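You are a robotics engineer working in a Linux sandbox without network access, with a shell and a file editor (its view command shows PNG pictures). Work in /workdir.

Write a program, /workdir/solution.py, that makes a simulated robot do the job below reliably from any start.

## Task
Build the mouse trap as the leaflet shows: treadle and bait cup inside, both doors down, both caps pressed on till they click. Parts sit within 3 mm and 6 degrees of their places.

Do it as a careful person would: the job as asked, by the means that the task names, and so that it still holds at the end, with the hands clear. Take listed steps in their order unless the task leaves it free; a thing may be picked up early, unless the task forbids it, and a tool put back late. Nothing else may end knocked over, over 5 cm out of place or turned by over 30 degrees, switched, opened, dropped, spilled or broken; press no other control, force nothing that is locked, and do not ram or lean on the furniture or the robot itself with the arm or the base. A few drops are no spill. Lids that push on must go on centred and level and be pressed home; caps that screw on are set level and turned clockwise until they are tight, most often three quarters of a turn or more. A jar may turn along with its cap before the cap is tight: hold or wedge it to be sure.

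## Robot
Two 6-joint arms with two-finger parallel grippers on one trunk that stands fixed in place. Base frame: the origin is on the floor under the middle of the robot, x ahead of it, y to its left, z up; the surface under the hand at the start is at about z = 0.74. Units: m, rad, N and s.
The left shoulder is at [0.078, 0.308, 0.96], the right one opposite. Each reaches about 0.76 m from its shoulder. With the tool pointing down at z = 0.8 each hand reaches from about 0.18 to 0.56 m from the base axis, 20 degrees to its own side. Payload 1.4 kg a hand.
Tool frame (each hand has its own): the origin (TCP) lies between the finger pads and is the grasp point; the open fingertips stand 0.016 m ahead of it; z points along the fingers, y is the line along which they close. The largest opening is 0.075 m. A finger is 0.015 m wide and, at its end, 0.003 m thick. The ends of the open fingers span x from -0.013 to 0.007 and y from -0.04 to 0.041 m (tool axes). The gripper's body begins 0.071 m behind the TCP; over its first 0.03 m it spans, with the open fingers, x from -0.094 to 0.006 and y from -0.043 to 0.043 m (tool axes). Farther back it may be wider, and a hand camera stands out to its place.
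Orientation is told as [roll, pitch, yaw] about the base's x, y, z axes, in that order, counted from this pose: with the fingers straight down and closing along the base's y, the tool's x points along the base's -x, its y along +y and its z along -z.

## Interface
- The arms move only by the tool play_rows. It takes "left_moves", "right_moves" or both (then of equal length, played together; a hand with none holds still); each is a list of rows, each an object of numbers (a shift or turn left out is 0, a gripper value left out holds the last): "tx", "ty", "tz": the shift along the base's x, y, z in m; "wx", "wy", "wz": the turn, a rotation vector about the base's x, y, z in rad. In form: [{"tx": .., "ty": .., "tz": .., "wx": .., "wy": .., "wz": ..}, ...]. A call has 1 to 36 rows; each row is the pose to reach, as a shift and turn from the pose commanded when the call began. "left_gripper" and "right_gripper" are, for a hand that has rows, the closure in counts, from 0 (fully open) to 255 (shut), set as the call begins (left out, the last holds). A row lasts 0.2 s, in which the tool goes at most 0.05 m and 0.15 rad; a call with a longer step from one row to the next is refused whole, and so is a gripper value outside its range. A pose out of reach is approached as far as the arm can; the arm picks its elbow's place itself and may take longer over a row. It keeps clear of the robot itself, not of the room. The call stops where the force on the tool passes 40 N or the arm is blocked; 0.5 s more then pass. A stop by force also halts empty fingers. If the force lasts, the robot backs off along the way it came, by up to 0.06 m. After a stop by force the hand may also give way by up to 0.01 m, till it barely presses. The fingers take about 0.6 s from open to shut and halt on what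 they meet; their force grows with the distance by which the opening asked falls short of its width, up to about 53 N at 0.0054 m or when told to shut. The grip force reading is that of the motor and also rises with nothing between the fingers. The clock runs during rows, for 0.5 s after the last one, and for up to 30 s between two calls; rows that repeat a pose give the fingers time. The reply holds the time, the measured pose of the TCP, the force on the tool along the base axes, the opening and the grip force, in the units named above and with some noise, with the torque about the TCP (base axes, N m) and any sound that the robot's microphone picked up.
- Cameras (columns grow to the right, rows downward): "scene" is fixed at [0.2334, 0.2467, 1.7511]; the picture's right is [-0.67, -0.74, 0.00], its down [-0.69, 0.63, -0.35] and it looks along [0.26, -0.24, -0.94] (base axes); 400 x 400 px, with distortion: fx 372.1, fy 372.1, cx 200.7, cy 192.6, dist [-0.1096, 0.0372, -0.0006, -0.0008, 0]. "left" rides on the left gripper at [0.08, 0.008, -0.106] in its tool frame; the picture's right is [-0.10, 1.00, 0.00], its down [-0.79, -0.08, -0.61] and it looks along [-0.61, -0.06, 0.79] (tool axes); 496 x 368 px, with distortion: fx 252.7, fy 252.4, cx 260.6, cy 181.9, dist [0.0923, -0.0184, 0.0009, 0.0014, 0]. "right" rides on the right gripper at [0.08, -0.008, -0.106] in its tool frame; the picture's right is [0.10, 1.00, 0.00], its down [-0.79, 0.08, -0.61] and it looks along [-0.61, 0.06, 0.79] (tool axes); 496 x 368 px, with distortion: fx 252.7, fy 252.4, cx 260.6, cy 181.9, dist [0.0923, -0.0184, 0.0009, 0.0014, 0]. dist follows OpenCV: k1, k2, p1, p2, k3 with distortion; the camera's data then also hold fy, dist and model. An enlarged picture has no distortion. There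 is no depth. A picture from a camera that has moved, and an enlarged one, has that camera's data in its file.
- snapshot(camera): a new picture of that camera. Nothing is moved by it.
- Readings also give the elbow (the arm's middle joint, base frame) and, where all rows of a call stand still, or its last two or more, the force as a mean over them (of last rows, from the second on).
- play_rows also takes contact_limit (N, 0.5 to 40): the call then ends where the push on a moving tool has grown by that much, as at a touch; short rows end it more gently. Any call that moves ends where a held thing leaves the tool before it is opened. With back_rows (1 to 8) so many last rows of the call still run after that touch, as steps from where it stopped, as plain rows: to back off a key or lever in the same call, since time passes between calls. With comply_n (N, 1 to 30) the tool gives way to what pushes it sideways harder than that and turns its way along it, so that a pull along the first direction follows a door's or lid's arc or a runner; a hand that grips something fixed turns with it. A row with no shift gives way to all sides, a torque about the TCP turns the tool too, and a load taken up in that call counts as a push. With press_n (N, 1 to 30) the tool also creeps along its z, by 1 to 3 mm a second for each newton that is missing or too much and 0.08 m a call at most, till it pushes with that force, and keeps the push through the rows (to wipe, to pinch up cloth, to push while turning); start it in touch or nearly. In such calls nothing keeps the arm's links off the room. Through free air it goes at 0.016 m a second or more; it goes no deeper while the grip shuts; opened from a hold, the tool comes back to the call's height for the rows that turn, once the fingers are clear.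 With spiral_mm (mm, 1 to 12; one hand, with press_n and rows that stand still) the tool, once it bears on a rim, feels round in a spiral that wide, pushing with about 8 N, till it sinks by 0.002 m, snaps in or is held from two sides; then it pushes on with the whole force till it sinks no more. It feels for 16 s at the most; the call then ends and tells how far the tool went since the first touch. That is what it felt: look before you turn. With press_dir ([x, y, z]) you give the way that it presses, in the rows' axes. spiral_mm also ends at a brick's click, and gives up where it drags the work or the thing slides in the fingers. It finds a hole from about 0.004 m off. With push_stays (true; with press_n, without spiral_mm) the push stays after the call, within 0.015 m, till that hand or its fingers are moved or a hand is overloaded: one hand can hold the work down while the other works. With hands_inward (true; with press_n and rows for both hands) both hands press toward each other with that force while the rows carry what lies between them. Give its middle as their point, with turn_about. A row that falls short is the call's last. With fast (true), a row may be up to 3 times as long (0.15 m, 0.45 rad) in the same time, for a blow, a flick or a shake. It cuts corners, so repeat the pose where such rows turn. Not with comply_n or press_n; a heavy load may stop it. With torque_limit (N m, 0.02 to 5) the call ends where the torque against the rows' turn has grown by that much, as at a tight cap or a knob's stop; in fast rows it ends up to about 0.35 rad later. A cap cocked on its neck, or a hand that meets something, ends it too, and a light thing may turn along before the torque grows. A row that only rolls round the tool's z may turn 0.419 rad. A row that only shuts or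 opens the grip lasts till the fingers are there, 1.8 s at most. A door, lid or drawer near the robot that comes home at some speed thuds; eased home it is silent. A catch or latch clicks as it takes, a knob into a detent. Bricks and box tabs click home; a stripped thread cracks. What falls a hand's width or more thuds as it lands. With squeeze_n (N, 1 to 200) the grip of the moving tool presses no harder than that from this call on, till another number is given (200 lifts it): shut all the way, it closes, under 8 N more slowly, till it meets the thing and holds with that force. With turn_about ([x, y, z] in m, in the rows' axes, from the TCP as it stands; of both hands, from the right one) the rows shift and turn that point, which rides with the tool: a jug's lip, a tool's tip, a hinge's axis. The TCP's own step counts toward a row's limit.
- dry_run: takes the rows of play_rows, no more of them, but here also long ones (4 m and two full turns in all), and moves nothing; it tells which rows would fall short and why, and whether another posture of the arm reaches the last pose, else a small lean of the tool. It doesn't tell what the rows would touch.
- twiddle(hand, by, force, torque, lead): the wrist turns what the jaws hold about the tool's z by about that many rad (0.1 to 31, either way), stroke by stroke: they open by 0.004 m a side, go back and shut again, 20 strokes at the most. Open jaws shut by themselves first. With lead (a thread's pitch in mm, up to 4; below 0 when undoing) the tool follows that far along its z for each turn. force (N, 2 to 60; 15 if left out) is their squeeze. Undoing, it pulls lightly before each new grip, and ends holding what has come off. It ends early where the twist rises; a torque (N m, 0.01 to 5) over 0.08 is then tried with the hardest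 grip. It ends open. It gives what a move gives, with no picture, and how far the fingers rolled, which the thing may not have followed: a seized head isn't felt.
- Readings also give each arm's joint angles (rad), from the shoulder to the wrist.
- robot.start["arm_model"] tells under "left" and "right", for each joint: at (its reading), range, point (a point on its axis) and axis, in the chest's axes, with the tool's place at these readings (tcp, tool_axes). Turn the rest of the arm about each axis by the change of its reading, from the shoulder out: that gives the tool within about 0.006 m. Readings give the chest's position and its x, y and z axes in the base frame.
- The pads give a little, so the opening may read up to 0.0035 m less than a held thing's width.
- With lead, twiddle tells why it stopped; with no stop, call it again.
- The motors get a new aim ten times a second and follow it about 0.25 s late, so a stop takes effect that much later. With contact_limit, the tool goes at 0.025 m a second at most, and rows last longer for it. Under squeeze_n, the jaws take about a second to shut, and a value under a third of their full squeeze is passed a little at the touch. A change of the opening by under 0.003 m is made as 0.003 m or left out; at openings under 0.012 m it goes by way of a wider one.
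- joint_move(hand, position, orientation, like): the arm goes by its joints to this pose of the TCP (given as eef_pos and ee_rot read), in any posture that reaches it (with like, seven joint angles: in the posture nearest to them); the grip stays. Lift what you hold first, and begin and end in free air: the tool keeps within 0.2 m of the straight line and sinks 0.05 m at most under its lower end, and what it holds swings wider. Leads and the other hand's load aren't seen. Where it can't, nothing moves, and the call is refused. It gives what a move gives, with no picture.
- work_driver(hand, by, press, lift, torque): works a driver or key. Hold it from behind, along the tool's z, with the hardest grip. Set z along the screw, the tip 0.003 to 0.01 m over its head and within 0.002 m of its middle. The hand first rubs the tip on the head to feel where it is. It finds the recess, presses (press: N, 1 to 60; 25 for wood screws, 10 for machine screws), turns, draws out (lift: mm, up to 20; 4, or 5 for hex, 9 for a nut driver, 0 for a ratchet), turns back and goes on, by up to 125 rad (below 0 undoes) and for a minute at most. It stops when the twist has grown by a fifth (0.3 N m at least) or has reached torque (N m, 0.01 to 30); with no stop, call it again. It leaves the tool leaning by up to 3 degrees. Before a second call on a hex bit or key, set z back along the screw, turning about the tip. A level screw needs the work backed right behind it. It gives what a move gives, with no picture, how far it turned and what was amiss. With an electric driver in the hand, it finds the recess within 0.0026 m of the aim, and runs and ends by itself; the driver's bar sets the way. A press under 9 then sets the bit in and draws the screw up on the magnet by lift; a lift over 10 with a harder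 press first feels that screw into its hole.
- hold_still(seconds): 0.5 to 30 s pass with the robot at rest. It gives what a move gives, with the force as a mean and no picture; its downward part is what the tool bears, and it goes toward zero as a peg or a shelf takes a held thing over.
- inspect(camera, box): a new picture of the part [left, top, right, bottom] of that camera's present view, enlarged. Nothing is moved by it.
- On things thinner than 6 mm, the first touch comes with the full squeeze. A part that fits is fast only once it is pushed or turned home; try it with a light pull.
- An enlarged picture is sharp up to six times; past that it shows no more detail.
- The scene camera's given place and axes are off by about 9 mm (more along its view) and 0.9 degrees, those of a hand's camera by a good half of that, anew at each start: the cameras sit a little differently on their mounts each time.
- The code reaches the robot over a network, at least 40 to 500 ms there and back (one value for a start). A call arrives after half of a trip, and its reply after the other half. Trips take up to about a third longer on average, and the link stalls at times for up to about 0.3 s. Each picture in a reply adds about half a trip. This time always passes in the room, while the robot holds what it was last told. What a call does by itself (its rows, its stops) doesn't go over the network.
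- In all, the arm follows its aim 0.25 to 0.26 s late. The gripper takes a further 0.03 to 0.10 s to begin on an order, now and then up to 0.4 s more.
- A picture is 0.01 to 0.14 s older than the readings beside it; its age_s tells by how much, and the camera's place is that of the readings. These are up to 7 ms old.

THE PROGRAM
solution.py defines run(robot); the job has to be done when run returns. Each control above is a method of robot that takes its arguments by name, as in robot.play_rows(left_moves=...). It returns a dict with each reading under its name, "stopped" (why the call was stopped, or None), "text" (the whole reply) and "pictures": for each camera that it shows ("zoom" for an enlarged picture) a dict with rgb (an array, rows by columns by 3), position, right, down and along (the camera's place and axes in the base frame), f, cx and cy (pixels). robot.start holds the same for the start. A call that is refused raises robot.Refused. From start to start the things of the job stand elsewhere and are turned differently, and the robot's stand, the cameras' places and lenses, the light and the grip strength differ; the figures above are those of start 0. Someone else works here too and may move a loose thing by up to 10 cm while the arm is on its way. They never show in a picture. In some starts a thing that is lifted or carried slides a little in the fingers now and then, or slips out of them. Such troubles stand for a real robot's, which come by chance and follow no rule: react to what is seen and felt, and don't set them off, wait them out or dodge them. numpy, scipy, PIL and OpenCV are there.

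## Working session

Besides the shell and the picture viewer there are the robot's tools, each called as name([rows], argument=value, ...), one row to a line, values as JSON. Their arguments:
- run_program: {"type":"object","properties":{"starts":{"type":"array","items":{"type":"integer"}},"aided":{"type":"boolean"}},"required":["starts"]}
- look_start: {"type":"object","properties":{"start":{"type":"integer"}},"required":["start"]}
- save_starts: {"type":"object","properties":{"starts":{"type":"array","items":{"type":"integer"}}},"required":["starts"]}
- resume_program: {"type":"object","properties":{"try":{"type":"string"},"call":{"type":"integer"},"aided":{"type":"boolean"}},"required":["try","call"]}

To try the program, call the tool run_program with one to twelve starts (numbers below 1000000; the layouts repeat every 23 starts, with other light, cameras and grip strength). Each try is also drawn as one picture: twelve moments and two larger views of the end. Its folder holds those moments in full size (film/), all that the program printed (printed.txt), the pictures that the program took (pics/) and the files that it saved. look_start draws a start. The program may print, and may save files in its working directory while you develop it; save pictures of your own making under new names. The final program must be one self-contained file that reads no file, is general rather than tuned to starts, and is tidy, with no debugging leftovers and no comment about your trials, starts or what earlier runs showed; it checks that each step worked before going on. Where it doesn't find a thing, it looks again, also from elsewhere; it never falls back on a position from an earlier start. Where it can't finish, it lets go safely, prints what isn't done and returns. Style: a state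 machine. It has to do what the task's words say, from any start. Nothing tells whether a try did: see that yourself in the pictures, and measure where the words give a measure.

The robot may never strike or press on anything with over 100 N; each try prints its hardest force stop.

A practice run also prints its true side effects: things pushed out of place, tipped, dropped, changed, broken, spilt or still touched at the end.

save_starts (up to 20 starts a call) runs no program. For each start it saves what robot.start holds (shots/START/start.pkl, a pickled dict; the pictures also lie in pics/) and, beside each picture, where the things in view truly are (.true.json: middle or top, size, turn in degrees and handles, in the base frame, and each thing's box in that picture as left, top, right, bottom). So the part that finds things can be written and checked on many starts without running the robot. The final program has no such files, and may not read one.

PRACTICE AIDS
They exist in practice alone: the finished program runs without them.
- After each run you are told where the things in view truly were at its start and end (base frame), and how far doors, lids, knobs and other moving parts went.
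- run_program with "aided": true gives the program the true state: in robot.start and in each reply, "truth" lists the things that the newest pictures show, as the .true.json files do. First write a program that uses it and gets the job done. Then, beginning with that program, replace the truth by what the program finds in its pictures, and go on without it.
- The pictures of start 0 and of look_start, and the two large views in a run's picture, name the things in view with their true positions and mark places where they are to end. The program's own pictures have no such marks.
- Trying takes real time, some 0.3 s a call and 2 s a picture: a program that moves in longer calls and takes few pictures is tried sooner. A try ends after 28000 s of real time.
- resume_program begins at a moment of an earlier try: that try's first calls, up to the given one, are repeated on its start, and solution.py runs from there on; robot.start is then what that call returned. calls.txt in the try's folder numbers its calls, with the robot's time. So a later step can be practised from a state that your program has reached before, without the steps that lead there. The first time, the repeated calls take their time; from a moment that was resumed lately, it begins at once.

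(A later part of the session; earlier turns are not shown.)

```bash
cd /workdir; sed -n 1,420p src/j_job.py
```

```text
# ---------------------------------------------------------------- the state machine

MOST_TROUBLES, MOST_PLANS, MOST_SEARCHES = 14, 60, 5
# Where a part is tried, in mm away from the camera and aside, each time that it has caught on something.
PROBES = [(0, 0), (0, 0), (1.2, 0), (-1.2, 0), (0, 0), (0, 1), (0, -1), (2.4, 0), (-2.4, 0), (0, 0)]
PRESSES, FIRM, LIGHT = (3, 7, 11, 15, 21, 28), 11, 3
HEADINGS = {"left": (0, 0.5, 1.0), "right": (0, 0.5)}


def square(middle, dx, dy):
    """The corners of a patch of the table."""
    return np.array([(middle[0] + x, middle[1] + y, TABLE_Z) for x in (-dx, dx) for y in (-dy, dy)])


def offset(shape, A, B):
    """How far the lower corners of a shape lie apart at two poses: sideways at most, and in height on average."""
    foot = shape.hull[shape.hull[:, 2] < shape.low[2] + 3 * MM]
    if np.ptp(foot, axis=0).max() < 0.03:
        foot = foot.mean(0, keepdims=True)
    d = apply(A, foot) - apply(B, foot)
    return np.linalg.norm(d[:, :2], axis=1).max(), d[:, 2].mean()


class Job:
    """Each state is a method that returns the next state. A state that cannot go on raises Trouble.

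    pick and place are the holds of the present move, and busy is the one of them that is being worked on.
    exit is the way on which the load leaves where it is, and goal is its seat as the hand's camera sees it.
    """

    def __init__(self, robot):
        self.robot, self.world = robot, World()
        self.calibration = Calibration(View(robot.start["pictures"]["scene"]).T)
        self.hands = [Hand(robot, name, self.calibration) for name in SIDE]
        self.eyes = Eyes(robot, self.world, self.hands, self.calibration)
        self.planner = Planner(self.world, self.hands)
        self.pick = self.place = self.busy = self.goal = self.exit = None
        self.troubles = self.jams = self.plans = self.reroutes = self.searches = 0
        self.calibrated, self.pressed = False, set()

    def run(self):
        state = self.locate
        while state:
            try:
                state = state()
            except (Trouble, self.robot.Refused) as trouble:
                print(f"{state.__name__}: {trouble}")
                self.troubles += 1
                state = self.recover if self.troubles <= MOST_TROUBLES else self.give_up

    # ------------------------------------------------------------ moves that several states share

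    def other(self, hand):
        return self.hands[hand is self.hands[0]]

    def route(self, hand, start, goal):
        way = self.world.route(hand, start, goal, self.other(hand))
        if way is None:
            raise Trouble("there is no clear way")
        return way

    def travel(self, hand, goal):
        hand.travel(self.route(hand, hand.joints(), goal), 0.04)

    def way_out(self, hand):
        """Joint angles that take the hand, with what it holds, up above all that stands on the table."""
        height = SAFE_Z + 0.02 - min(lowest(shape, hand.tool() @ at) for shape, at in hand.bodies())
        if height < 0.005:
            return [hand.joints()]
        ways = (way_up(hand, hand.tool(), share * height, height, 0) for share in (0.9, 0.6, 0.3, 0.1))
        return next(filter(None, ways), [hand.joints() + 0.4 * (resting(0) - hand.joints()) * [0, 1, 1, 1, 0, 0]])

    def back_off(self, hand):
        if np.abs(self.way_out(hand)[-1] - hand.joints()).max() > 0.001:
            hand.relax()
            hand.travel(self.way_out(hand), 0.008)

    def bring(self, place, way_out):
        """Takes the load from here, by the way out, to above its place, as low as the things under it allow."""
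        hand = place.hand
        way = [*way_out, *self.route(hand, way_out[-1], place.upper[-1]), *([] if place.seat else place.way[:-6:-1])]
        hand.travel(self.world.lowered(hand, way), 0.022)

    def park(self, hand, posture=None):
        if posture is None:
            posture = self.world.parking(hand.name)
        if np.abs(hand.joints() - posture).max() < 0.12:
            return
        if self.world.board:
            self.travel(hand, posture)
        else:
            hand.travel([posture], 0.04)

    def scene_views(self):
        """Views of the scene camera, the arms standing each time where they hide least of what is not yet seen."""
        eye = self.calibration.scene()[:3, 3]
        x, y = np.mgrid[0.2:0.72:0.03, -0.5:0.55:0.03].reshape(2, -1)
        rays = unit(np.c_[x, y, np.full(len(x), TABLE_Z)] - eye)
        for _ in range(3):
            unseen = np.zeros(len(rays), bool)
            for hand in sorted(self.hands, key=lambda hand: -np.abs(hand.joints() - REST)[1:].sum()):
                centres = balls(hand.name, np.array([resting(heading) for heading in HEADINGS[hand.name]]))
                hidden = (np.linalg.norm(np.cross(centres[:, :, None] - eye, rays), axis=-1) < RADII[:, None] + 0.03).any(1)
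                best = np.argmin(hidden.sum(1))
                self.park(hand, resting(HEADINGS[hand.name][best]))
                unseen |= hidden[best]
            yield self.eyes.scene_view()
            rays = rays[unseen]

    def lookouts(self, hand, points, count):
        """Takes the hand to postures from which its camera sees these points, and yields it at each."""
        self.park(self.other(hand))
        for q in self.planner.viewpoints(hand, points, count, self.other(hand)):
            self.travel(hand, q)
            yield hand

    def nearest_first(self, point):
        return sorted(self.hands, key=lambda hand: np.linalg.norm(arm_base(hand.name) - point))

    def board_lookouts(self, count):
        board = self.world.board
        for hand in self.nearest_first(board.T[:3, 3]):
            yield from self.lookouts(hand, apply(board.T, board.shape.corners[0]), count)

    def hand_views(self):
        """Views of the hands' cameras over all of the table."""
        for hand in self.hands:
            for x, y in (0.35, 0.12), (0.6, 0.12), (0.55, 0.4), (0.28, 0.45):
                for _ in self.lookouts(hand, square((x, y * SIDE[hand.name]), 0.1, 0.15), 1):
                    yield self.eyes.hand_view(hand)

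    def hunting_grounds(self, lost):
        """Where a lost part may be: where it was last, and where the scene camera shows its colour."""
        world, kind = self.world, lost.kind
        grounds = [] if lost.T is None else [apply(lost.T, lost.shape.middle)]
        yield from grounds
        for view, camera in self.scene_views():
            sight = Sight(view, camera, world.table, world.of(LEAFLET, BOARD, *PARTS))
            for place, _ in sight.spots(kind, sight.evidence(kind, kind.look.gloss / 2))[:2]:
                if all(np.linalg.norm((place - other)[:2]) > 0.06 for other in grounds):
                    grounds.append(place)
                    yield place

    def unconfirmed(self, seats):
        """Those of the filled seats whose parts the hands' cameras do not show in them."""
        lookouts = self.board_lookouts(2)
        while seats and (hand := next(lookouts, None)):
            seats = [seat for seat in seats if not self.eyes.sees_seated(hand, seat, self.world.built[seat])]
        return seats

    def astray(self):
        """Whether the load has slid in the fingers, or its seat has moved, too far for the planned way."""
        place = self.place
        slid, turned = gap(PAD, place.hand.hold @ place.grip.G @ PAD)
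        moved, swung = gap(self.world.board.T @ place.local, place.T) if place.seat else (0, 0)
        return slid > 5 * MM or turned > 6 * DEG or moved > 12 * MM or swung > 8 * DEG

    def sight_goal(self, free=True):
        """Measures the held thing and the board, and from them where the thing has to go."""
        hand = self.place.hand
        seen = self.eyes.measure_board(hand, [hand.picture(), self.eyes.measure_held(hand)], learn=free)
        if seen is None:
            raise Trouble("the board is not seen")
        if free and hand.load.quality < 0.3:
            raise Trouble(f"the {hand.load.kind.name} is not seen in the fingers")
        hand.reckon(seen @ self.place.local @ inv(self.goal), free)
        self.goal = seen @ self.place.local

    def off_goal(self):
        hand = self.place.hand
        return offset(hand.load.shape, hand.tool() @ hand.hold, self.goal)

    # ------------------------------------------------------------ getting to know the table

    def locate(self):
        self.world.forget(self.world.board or Thing(BOARD, None))
        self.world.board = None
        for view, camera in self.scene_views():
            self.eyes.find_leaflet(view, camera)
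            if (self.world.board or self.eyes.find_board(view, camera)) and self.world.of(LEAFLET):
                return self.calibrate
        raise Trouble("the board or the leaflet is not found")

    def calibrate(self):
        board = self.world.board
        for hand in self.hands:
            self.park(self.other(hand))
            fingers = good = 0
            for width in OPEN, 0.05, 0.025:
                hand.grip(width)
                fingers += self.eyes.measure_fingers(hand)
            for _ in self.lookouts(hand, apply(board.T, board.shape.corners[0]), 9):
                view = hand.picture(apply(board.T, board.shape.hull), 20 if good > 1 else 60)
                good += self.eyes.measure_board(hand, [view], 0.1) is not None
                fingers = fingers or self.eyes.measure_fingers(hand)
                if good == 5:
                    break
            if good < 3 or not fingers:
                raise Trouble("the hand's camera does not find the board or the fingers")
            self.eyes.settle_flip(hand)
        self.calibrated = True
        self.world.table.start_anew()
        view, camera = next(self.scene_views())
        self.eyes.find_leaflet(view, camera)
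        self.eyes.take_stock(view, camera)
        return self.survey

    def survey(self):
        """Looks for the missing parts, standing on the table. Those that are not found may have fallen."""
        for views in self.scene_views(), self.hand_views():
            while self.world.missing() and (lookout := next(views, None)):
                self.eyes.take_stock(*lookout)
        if self.world.missing():
            self.world.ghosts, self.world.lost = [], [Thing(kind, None) for kind in self.world.missing()]
        return self.plan

    def hunt(self):
        """Looks for a part that may have fallen."""
        world = self.world
        lost = world.lost.pop(0)
        kind, seats = lost.kind, [seat for seat in world.open_seats() if seat.kind is lost.kind]
        for ground in self.hunting_grounds(lost):
            for hand in self.nearest_first(ground):
                sights = [self.eyes.close_sight(hand, kind) for _ in self.lookouts(hand, square(ground, 0.07, 0.07), 3)]
                sights = [sight for sight in sights if sight.wood is not None]
                likely = [world.board.T @ seat.T @ R for seat in seats for R in kind.turns[:2]]
                T = Hunt(kind, sights, world.of(LEAFLET, BOARD, *PARTS)).search(ground, likely) if len(sights) > 1 else None
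                if T is not None:
                    local = inv(world.board.T) @ T
                    seat = next((seat for seat in seats if seat.takes(local)), None)
                    if seat and (kind is not CAP or seat in self.pressed):
                        world.build_in(seat, local)
                    else:
                        world.add(kind, kind.at_rest(T))
                    return self.plan
        return self.seek_anew(f"The {kind.name} is nowhere to be seen.")

    def seek_anew(self, reason):
        print(reason)
        self.searches += 1
        return self.plan if self.searches < MOST_SEARCHES else self.give_up

    def find_board(self):
        """After a trouble: makes sure where the board and the loose parts are."""
        loads = [hand.load for hand in self.hands if hand.load]
        if self.world.board in loads:
            return self.reroute
        for view, camera in self.scene_views():
            if self.eyes.find_board(view, camera):
                break
        self.eyes.audit(view, camera, [thing for thing in self.world.of(*PARTS) if thing not in loads])
        self.calibration.loosen_board(3 * MM)
        if loads:
            return self.reroute
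        if not any(self.eyes.measure_board(hand, [hand.picture()], 0.05) is not None for hand in self.board_lookouts(2)):
            raise Trouble("the board is not seen")
        return self.verify

    def verify(self):
        """Looks over the parts that are built in, as long as the tunnel does not shut them in."""
        if not any(seat.kind is TUNNEL for seat in self.world.built):
            for seat in self.unconfirmed(list(self.world.built)):
                self.world.reopen(seat)
        return self.plan

    # ------------------------------------------------------------ moving one thing

    def plan(self):
        if not self.world.open_seats():
            return self.review
        if self.world.lost:
            return self.hunt
        if self.world.missing():
            return self.survey
        self.plans += 1
        if self.plans == MOST_PLANS:
            return self.give_up
        move, kind = self.planner.next_move(), self.world.open_seats()[0].kind
        if not move:
            for thing in self.world.of(kind):
                self.world.miss(thing)
            return self.seek_anew(f"There is no way to fetch the {kind.name}.")
        self.pick, self.place = move
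        return self.approach

    def approach(self):
        pick, hand, thing = self.pick, self.pick.hand, self.pick.thing
        self.busy, self.reroutes = pick, 0
        self.world.move(thing, pick.T)
        self.park(self.other(hand))
        hand.grip(pick.opening)
        self.travel(hand, pick.way[-1])
        if thing is self.world.board:
            if self.eyes.measure_board(hand, [hand.picture()], 0.1) is None:
                return self.find_board
        elif not self.eyes.find_again(hand, thing) and thing.kind.stands(thing.T):
            self.world.miss(thing)
            return self.plan
        distance, angle = gap(thing.T, pick.T)
        if distance > 0.025 or angle > 15 * DEG or self.world.missing():
            return self.plan
        if distance > 5 * MM or angle > 6 * DEG:
            again = self.planner.hold(hand, thing, pick.grip, thing.T)
            if not again or again.blockers or gap(again.T, pick.T)[1] > 20 * DEG:
                return self.withdraw
            self.pick = self.busy = again
        return self.grasp

    def grasp(self):
        pick, hand, thing = self.pick, self.pick.hand, self.pick.thing
        above, goal, via = shift(z=pick.rise), thing.T @ pick.grip.G, pick.upper[::-1]
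        for _ in range(4):
            hand.settle(above @ goal, via)
            seen, via = self.eyes.measure_loose(hand, thing), []
            if seen is None and not thing.kind.stands(thing.T):
                self.world.lose(thing)
            if seen is None or gap(thing.T, pick.T)[0] > 12 * MM or gap(thing.T, pick.T)[1] > 15 * DEG:
                return self.withdraw
            hand.reckon(seen @ pick.grip.G @ inv(goal))
            goal = seen @ pick.grip.G
            if gap(hand.tool(), above @ goal)[0] < 2 * MM:
                break
        if self.place.track:
            hand.descend(shift(z=-0.01) @ goal)
            return self.drag
        if hand.descend(goal) > 3 * MM:
            raise Trouble(f"the fingers do not get down to the {thing.kind.name}")
        hand.grip(0, thing.kind.squeeze)
        if not max(pick.grip.width - 4.5 * MM, pick.grip.width / 3) < hand.width < pick.grip.after.width + 4 * MM:
            hand.grip(pick.opening)
            raise Trouble(f"the fingers do not hold the {thing.kind.name} as they should")
        slip = log6(inv(hand.tool() @ PAD) @ goal @ PAD) * [1, 0, 1, 0, 1, 0]
        hand.take(thing, PAD @ exp6(slip) @ inv(PAD) @ inv(pick.grip.after.G))
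        self.busy, self.jams = self.place, 0
        if thing.kind is CAP and self.place.seat and gap(thing.T, self.place.T)[0] < 7 * MM:
            self.goal = thing.kind.like(self.place.T, thing.T)
            self.place.local = inv(self.world.board.T) @ self.goal
            return self.press
        return self.lift

    def drag(self):
        """Draws a thing along the table under the shut fingers, which keep a light push on it unless they slide off."""
        place, hand, thing = self.place, self.place.hand, self.place.thing
        start, touch = hand.aimed(), hand.tool()[2, 3]
        for moved in place.track:
            hand.glide(shift(z=(hand.tool() - start)[2, 3] - 6 * MM) @ moved @ start)
            if hand.tool()[2, 3] < touch - 8 * MM:
                break
        else:
            thing.T = place.track[-1] @ thing.T
        hand.relax()
        hand.rise(place.rise, place.upper)
        self.planner.failed.append(self.pick)
        if not self.eyes.find_again(hand, thing):
            self.world.lose(thing)
        return self.plan

    def withdraw(self):
        self.planner.failed.append(self.pick)
        self.pick.hand.travel(self.pick.upper, 0.02)
        return self.plan

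    def lift(self):
        pick, hand = self.pick, self.pick.hand
        hand.rise(pick.rise)
        self.eyes.measure_held(hand)
        self.exit = pick.upper
        return self.carry

    def reroute(self):
        """Plans anew for the thing in the fingers. If that has happened often, the thing is put down."""
        pick, seat = self.pick, (self.place.onward or self.place).seat
        self.eyes.measure_held(pick.hand)
        self.exit = self.way_out(pick.hand)
        self.reroutes += 1
        place = self.reroutes < 6 and self.planner.reroute(pick, seat if self.reroutes < 3 else None)
        if not place:
            print(f"There is no place for the {pick.thing.kind.name}.")
            return self.give_up
        self.busy = self.place = place
        self.jams = 0
        return self.carry

    def carry(self):
        place, hand = self.place, self.place.hand
        if self.astray():
            return self.reroute
        self.bring(place, self.exit)
        if not place.seat:
            return self.set_down
        if self.eyes.measure_board(hand, [hand.picture()], 0.1) is None:
            raise Trouble("the board is not seen")
        self.eyes.measure_held(hand)
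        if self.astray():
            return self.reroute
        self.goal = self.world.board.T @ place.local
        hand.settle(shift(z=place.rise - 0.005) @ self.goal @ inv(hand.hold), place.upper[::-1])
        self.sight_goal()
        return self.line_up

    def set_down(self):
        place, hand = self.place, self.place.hand
        hand.settle(shift(z=place.rise) @ place.T @ inv(hand.hold))
        hand.reckon(np.eye(4))
        self.eyes.measure_held(hand)
        if self.astray():
            return self.reroute
        if place.swung:
            return self.pivot
        hand.descend(shift(z=-12 * MM) @ place.T @ inv(hand.hold))
        return self.release

    def pivot(self):
        """Swings a door in the lightly shut fingers, its foot on the table, till it lies along them."""
        place, swung, hand = self.place, self.place.swung, self.place.hand
        start = place.T @ inv(hand.hold)
        sweep = (swung.T @ swung.grip.G - place.T @ place.grip.G)[:3, 3]
        hand.descend(shift(z=3 * MM) @ start)
```

```bash
cd /workdir; sed -n 420,570p src/j_job.py; cat src/g_world.py
```

```text
        hand.descend(shift(z=3 * MM) @ start)
        hand.grip(0, LIGHT)
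        way = [shift(*sweep * [share, share, (share + 3 * share ** 2) / 4]) @ start for share in np.linspace(0, 1, 7)]
        hand.go(hand.steps([hand.solve(T) for T in way + way[-1:] * 2], STEP))
        hand.grip(0)
        hand.take(place.thing, inv(way[-1]) @ swung.T)
        hand.trust(hand.hold, 2, 3)
        self.pick, self.place, self.busy = swung, place.onward, place.onward
        return self.lift

    def line_up(self):
        place, hand = self.place, self.place.hand
        for _ in range(5):
            if self.astray():
                return self.reroute
            hand.settle(shift(z=place.seat.gate) @ self.goal @ inv(hand.hold))
            self.sight_goal()
            if hand.looks >= 3 and self.off_goal()[0] < 1.5 * MM:
                break
        return self.insert

    def insert(self):
        """Lowers the part into its seat. Where it catches on something low down, it is nudged towards the seat's middle."""
        place, hand = self.place, self.place.hand
        away = unit((self.goal - hand.camera())[:3, 3] * [1, 1, 0])
        farther, aside = np.array(PROBES[self.jams]) * MM
        lead, down = farther * away + aside * np.cross(Z, away), (2 if place.seat.kind is CAP else -3) * MM
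        for _ in range(3):
            hand.descend(shift(*(lead + down * Z)) @ self.goal @ inv(hand.hold))
            self.sight_goal(free=False)
            side, height = self.off_goal()
            if place.seat.kind is CAP and height < 7 * MM:
                return self.press
            if height < 2.5 * MM:
                return self.release
            if height > place.seat.gate - 0.02 or side > 6 * MM:
                break
            lead = (self.goal - hand.tool() @ hand.hold)[:3, 3] * [0.5, 0.5, 0]
            hand.relax()
            hand.rise(4 * MM)
        return self.unjam

    def unjam(self):
        place, hand = self.place, self.place.hand
        self.jams += 1
        if self.jams == len(PROBES):
            raise Trouble(f"the {place.seat.kind.name} does not go into its place")
        hand.relax()
        hand.rise((self.goal @ inv(hand.hold) - hand.aimed())[2, 3] + place.seat.gate + 3 * MM)
        hand.trust(hand.hold, 0.6, 0.5)
        self.calibration.loosen_board(MM)
        return self.line_up

    def press(self):
        """Pushes a cap on, harder and harder, till it clicks."""
        hand = self.place.hand
        for force in PRESSES:
            if not hand.press(self.goal @ inv(hand.hold), force) or "snap" in hand.heard and force >= FIRM:
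                break
        hand.relax()
        if "snap" not in hand.heard:
            self.sight_goal(free=False)
            if self.off_goal()[1] > 1.2 * MM:
                return self.unjam
        self.pressed.add(self.place.seat)
        return self.release

    def release(self):
        place, hand, thing, world = self.place, self.place.hand, self.place.thing, self.world
        hand.relax()
        thing.T, hand.load, self.busy = hand.tool() @ hand.hold, None, None
        standing = thing.kind.stands(place.T) and thing.T[2, 2] > 0.95
        if standing:
            thing.T = thing.kind.levelled(thing.T)
        if thing is world.board:
            self.planner.board_moves += 1
            self.calibration.set_board(BOARD.levelled(thing.T), 4 * MM)
        elif not standing or thing.kind is DOOR:
            world.lose(thing)
        hand.grip(place.opening)
        if place.clear is not None:
            hand.glide(hand.aimed() @ place.clear)
        if place.seat:
            hand.rise(0.03)
            return self.check
        hand.rise(place.rise, place.upper)
        if thing is world.board:
            if self.eyes.measure_board(hand, [hand.picture()], 0.03) is None:
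                return self.find_board
            return self.verify
        if thing in world.things and not self.eyes.find_again(hand, thing):
            world.lose(thing)
        return self.plan

    def check(self):
        place, hand, world = self.place, self.place.hand, self.world
        self.calibration.loosen_board(0.3 * MM)
        seated = self.eyes.sees_seated(hand, place.seat, place.local)
        if seated:
            world.lost.remove(place.thing)
            world.build_in(place.seat, place.local)
        hand.rise(place.rise - 0.03, place.upper)
        if not seated:
            raise Trouble(f"the {place.seat.kind.name} is not seen in its place")
        return self.verify if [seat.kind for seat in world.open_seats()[:1]] == [TUNNEL] else self.plan

    # ------------------------------------------------------------ troubles and ending

    def recover(self):
        for hand in self.hands:
            if hand.dropped():
                thing, hand.load, self.busy = hand.load, None, None
                thing.T = hand.tool() @ hand.hold
                if thing is self.world.board:
                    thing.T = BOARD.levelled(thing.T)
                    self.calibration.set_board(thing.T, 0.02)
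                else:
                    self.world.lose(thing)
            self.back_off(hand)
        if self.busy:
            self.planner.failed.append(self.busy)
            self.busy = None
        return self.find_board if self.calibrated else self.locate

    def review(self):
        amiss = self.unconfirmed([seat for seat in self.world.built if seat.kind not in (TREADLE, CUP)])
        for hand in self.hands:
            with suppress(Trouble, self.robot.Refused):
                self.park(hand)
        print("Not seen in place at the last look: " + ", ".join(seat.kind.name for seat in amiss) if amiss
              else "The trap is built.")

    def give_up(self):
        """Puts down what is held, takes the hands away and tells what is left to do."""
        for hand in self.hands:
            if hand.load and not hand.dropped():
                with suppress(Trouble, self.robot.Refused):
                    hand.relax()
                    self.bring(self.planner.reroute(self.pick, None) or self.pick, self.way_out(hand))
                with suppress(Trouble, self.robot.Refused):
                    hand.descend(shift(z=-0.012) @ laid(hand.load.shape, hand.tool() @ hand.hold) @ inv(hand.hold))
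            with suppress(Trouble, self.robot.Refused):
                opening, hand.load = hand.width + 0.015 * bool(hand.load), None
                hand.relax()
                hand.grip(opening)
                self.back_off(hand)
        print("Not built in:", ", ".join(seat.kind.name for seat in self.world.open_seats()) or "nothing")


def run(robot):
    Job(robot).run()


# ---------------------------------------------------------------- what stands where

SAFE_Z = TABLE_Z + 0.11
TUCKED = np.array([0, -0.15, 1.75, 1.2, 0, 0])
BARE_HAND = [(gripper_shape(OPEN), np.eye(4))]


def resting(heading):
    return np.r_[heading, REST[1:]]


def clears_table(gripper, T):
    """Whether the fingers are above the table, and the camera well above it."""
    return lowest(gripper, T) > TABLE_Z + MM and apply(T, gripper.corners[-1])[:, 2].min() > TABLE_Z + 0.008


def arms_apart(name, q, other, other_q):
    distances = np.linalg.norm(balls(name, q)[..., None, :] - balls(other, other_q), axis=-1)
    return (distances - RADII - RADII[:, None]).min() > 0.025


class World:
    """The table and all that is known to stand on it.

    built maps each filled seat to its part's pose on the board, whose shape takes the part in. lost are parts that
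    may have fallen, at their last known poses. missed are sightings that proved false, and ghosts did so twice.
    """

    def __init__(self):
        self.table, self.frame, self.board = Table(), Thing(FRAME, np.eye(4)), None
        self.things, self.built, self.lost, self.missed, self.ghosts = [self.frame], {}, [], [], []

    def of(self, *kinds):
        return [thing for thing in self.things if thing.kind in kinds]

    def near(self, T):
        return [part for part in self.of(*PARTS) if np.linalg.norm(part.T[:2, 3] - T[:2, 3]) < 0.16]

    def open_seats(self):
        return [seat for seat in LEAFLET_STEPS if seat not in self.built]

    def missing(self):
        """The kinds of the parts that are still needed and not found, once for each part."""
        wanted = [seat.kind for seat in self.open_seats()]
        return [kind for kind in PARTS for _ in range(wanted.count(kind) - len(self.of(kind)))]

    def add(self, kind, T):
        thing = Thing(kind, T)
        self.things.append(thing)
        if kind is DOOR and kind.stands(T):
            thing.stand = self.add(RACK, T)
        if kind in PARTS:
            self.table.include(T[:2, 3] + 0.08 * unit(T[:2, 3]))
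        return thing

    def move(self, thing, T):
        for one in filter(None, (thing, thing.stand)):
            one.T = T

    def forget(self, thing):
        self.things = [one for one in self.things if one not in (thing, thing.stand)]

    def lose(self, thing):
        self.forget(thing)
        self.lost.append(thing)

    def miss(self, thing):
        """Takes in that a part is not where it was seen."""
        if not thing.kind.stands(thing.T):
            return self.lose(thing)
        self.forget(thing)
        again = any(one.kind is thing.kind and gap(one.T, thing.T)[0] < 0.015 for one in self.missed)
        (self.ghosts if again else self.missed).append(thing)

    def assembly(self, without=None):
        parts = [(seat.kind.shape, T) for seat, T in self.built.items() if seat is not without]
        return joined([(BOARD.shape, np.eye(4))] + parts)

    def build_in(self, seat, local):
        self.built[seat] = seat.kind.like(seat.T, local)
        self.board.shape = self.assembly()

    def reopen(self, seat):
        self.lose(Thing(seat.kind, self.board.T @ self.built.pop(seat)))
        self.board.shape = self.assembly()

    def in_way(self, name, q, bodies, skip=(), margin=0.0, wall=0.02):
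        """The things that the arm at q comes too near to. bodies are (shape, pose in the tool frame), gripper first.

        The table and the walls count as the robot's frame, which cannot be moved either.
        """
        tool, centres, radii = forward(name, q), balls(name, q)[:ARM_BALLS], RADII[:ARM_BALLS] + margin
        bodies = [(shape, tool @ at) for shape, at in bodies]
        corners = np.vstack([apply(T, shape.hull) for shape, T in bodies])
        if (corners[:, 2].min() < TABLE_Z + margin or apply(tool, bodies[0][0].corners[-1])[:, 2].min() < TABLE_Z + 0.008
                or self.table.inside(corners)[1].min() < wall + margin or (self.table.inside(centres)[1] < radii).any()):
            return [self.frame]
        things = [thing for thing in self.things if thing not in skip]
        middles = np.array([thing.T[:3, :3] @ thing.shape.middle + thing.T[:3, 3] for thing in things])[:, None]
        reach = np.array([thing.shape.size / 2 + thing.kind.berth + margin for thing in things])
        by_hand = np.linalg.norm(middles - corners, axis=2).min(1) < reach + 0.05
        by_arm = (np.linalg.norm(middles - centres, axis=2) - radii).min(1) < reach
        return [thing for thing, hand_near, arm_near in zip(things, by_hand, by_arm) if (
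            hand_near and any(not apart(shape, T, thing.shape, thing.T, margin + thing.kind.berth) for shape, T in bodies)
            or arm_near and thing is not self.frame and (thing.shape.distance(apply(inv(thing.T), centres)) < radii).any())]

    def parking(self, name):
        """The posture in which an arm waits: drawn in, and turned as far outward as the walls allow."""
        postures = map(resting, np.linspace(-0.7, 0.5, 7))
        return next((q for q in postures if not self.in_way(name, q, BARE_HAND, margin=0.025)), resting(0))

    def route(self, hand, start, goal, other):
        """Joint angles to pass on a clear way from start to goal, or None."""
        name, bodies = hand.name, hand.bodies()
        skip, floor = [hand.load], SAFE_Z + 0.04 if self.missing() else SAFE_Z - 0.025
        ends = forward(name, np.array([start, goal]))
        floor = min([floor] + [lowest(shape, T @ at) - 0.005 for shape, at in bodies for T in ends])
        close = set(self.in_way(name, start, bodies, skip))

        def clear(q, margin):
            T = forward(name, q)
            gone, left = np.linalg.norm(T[:3, 3] - ends[:, :3, 3], axis=1)
            hit = set(self.in_way(name, q, bodies, skip, min(margin, 0.2 * min(gone, left) - 0.003), 0.012))
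            return (min(lowest(shape, T @ at) for shape, at in bodies) > floor
                    and arms_apart(name, q, other.name, other.joints()) and not (hit - close if gone < 0.06 else hit))

        raised = [inverse(name, shift(z=z) @ ends) for z in (0.025, 0.06)]
        tucked = [[q + share * (TUCKED - q) * [0, 1, 1, 1, 0, 0] for q in (start, goal)] for share in (0.1, 0.2, 0.4, 0.7, 1)]
        ways = [[*via, goal] for via in [[]] + [via for via in raised if hand.allows(via).all()] + tucked]
        for margin in 0.016, 0.002:
            for way in ways:
                if all(clear(q, margin) for a, b in zip([start] + way, way)
                       for q in np.linspace(a, b, int((np.abs(b - a) * [2, 2, 2, 1, 1, 0.6]).max() / 0.1) + 2)[1:]):
                    return way
        return None

    def lowered(self, hand, way):
        """The same way with the load only just above what stands under it, so that it cannot fall far."""
        tools, bodies = forward(hand.name, np.array(hand.steps(way, 0.02, hand.joints()))), hand.bodies()
        floors = tools[:, 2, 3].copy()
        for k, T in enumerate(tools[1:-1], 1):
            for q in inverse(hand.name, np.array([shift(z=-depth) @ T for depth in np.arange(0.01, 0.2, 0.01)])):
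                if not hand.allows(q) or self.in_way(hand.name, q, bodies, [hand.load], 0.014):
                    break
                floors[k] -= 0.01
        rows = np.arange(len(tools))
        ramps = floors - 0.02 * np.maximum(np.abs(rows[:, None] - rows) - 1, 0)
        tools[:, 2, 3] = np.minimum(tools[:, 2, 3], ramps.max(1))
        return inverse(hand.name, tools)

    def on_board(self, thing):
        return not apart(thing.shape, thing.T, TRAP.shape, self.board.T, 2 * MM)

    def room(self, shape, poses, others):
        """How far a shape at each of these poses stays from the others and from the table's edges, seen from above."""
        cell, corner = 0.004, np.array([-0.1, -1.0])
        cells = np.dstack(np.mgrid[:325, :500]) * cell + corner
        free = np.uint8(np.minimum(*self.table.inside(cells)) > 0.01)
        for other in others:
            for corners in other.shape.corners:
                ij = np.int32(np.rint((apply(other.T, corners)[:, :2] - corner) / cell))
                cv2.fillConvexPoly(free, cv2.convexHull(ij[:, ::-1].copy()), 0)
        distance = cv2.distanceTransform(free, cv2.DIST_L2, 5) * cell
        counts = ((shape.high - shape.low) / 0.02).astype(int) + 2
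        points = np.stack(np.meshgrid(*map(np.linspace, shape.low, shape.high, counts))).reshape(3, -1)
        ij = np.rint((poses[:, :2, :3] @ points + poses[:, :2, 3:] - corner[:, None]) / cell).astype(int)
        return distance[ij[:, 0].clip(0, 324), ij[:, 1].clip(0, 499)].min(1)
```

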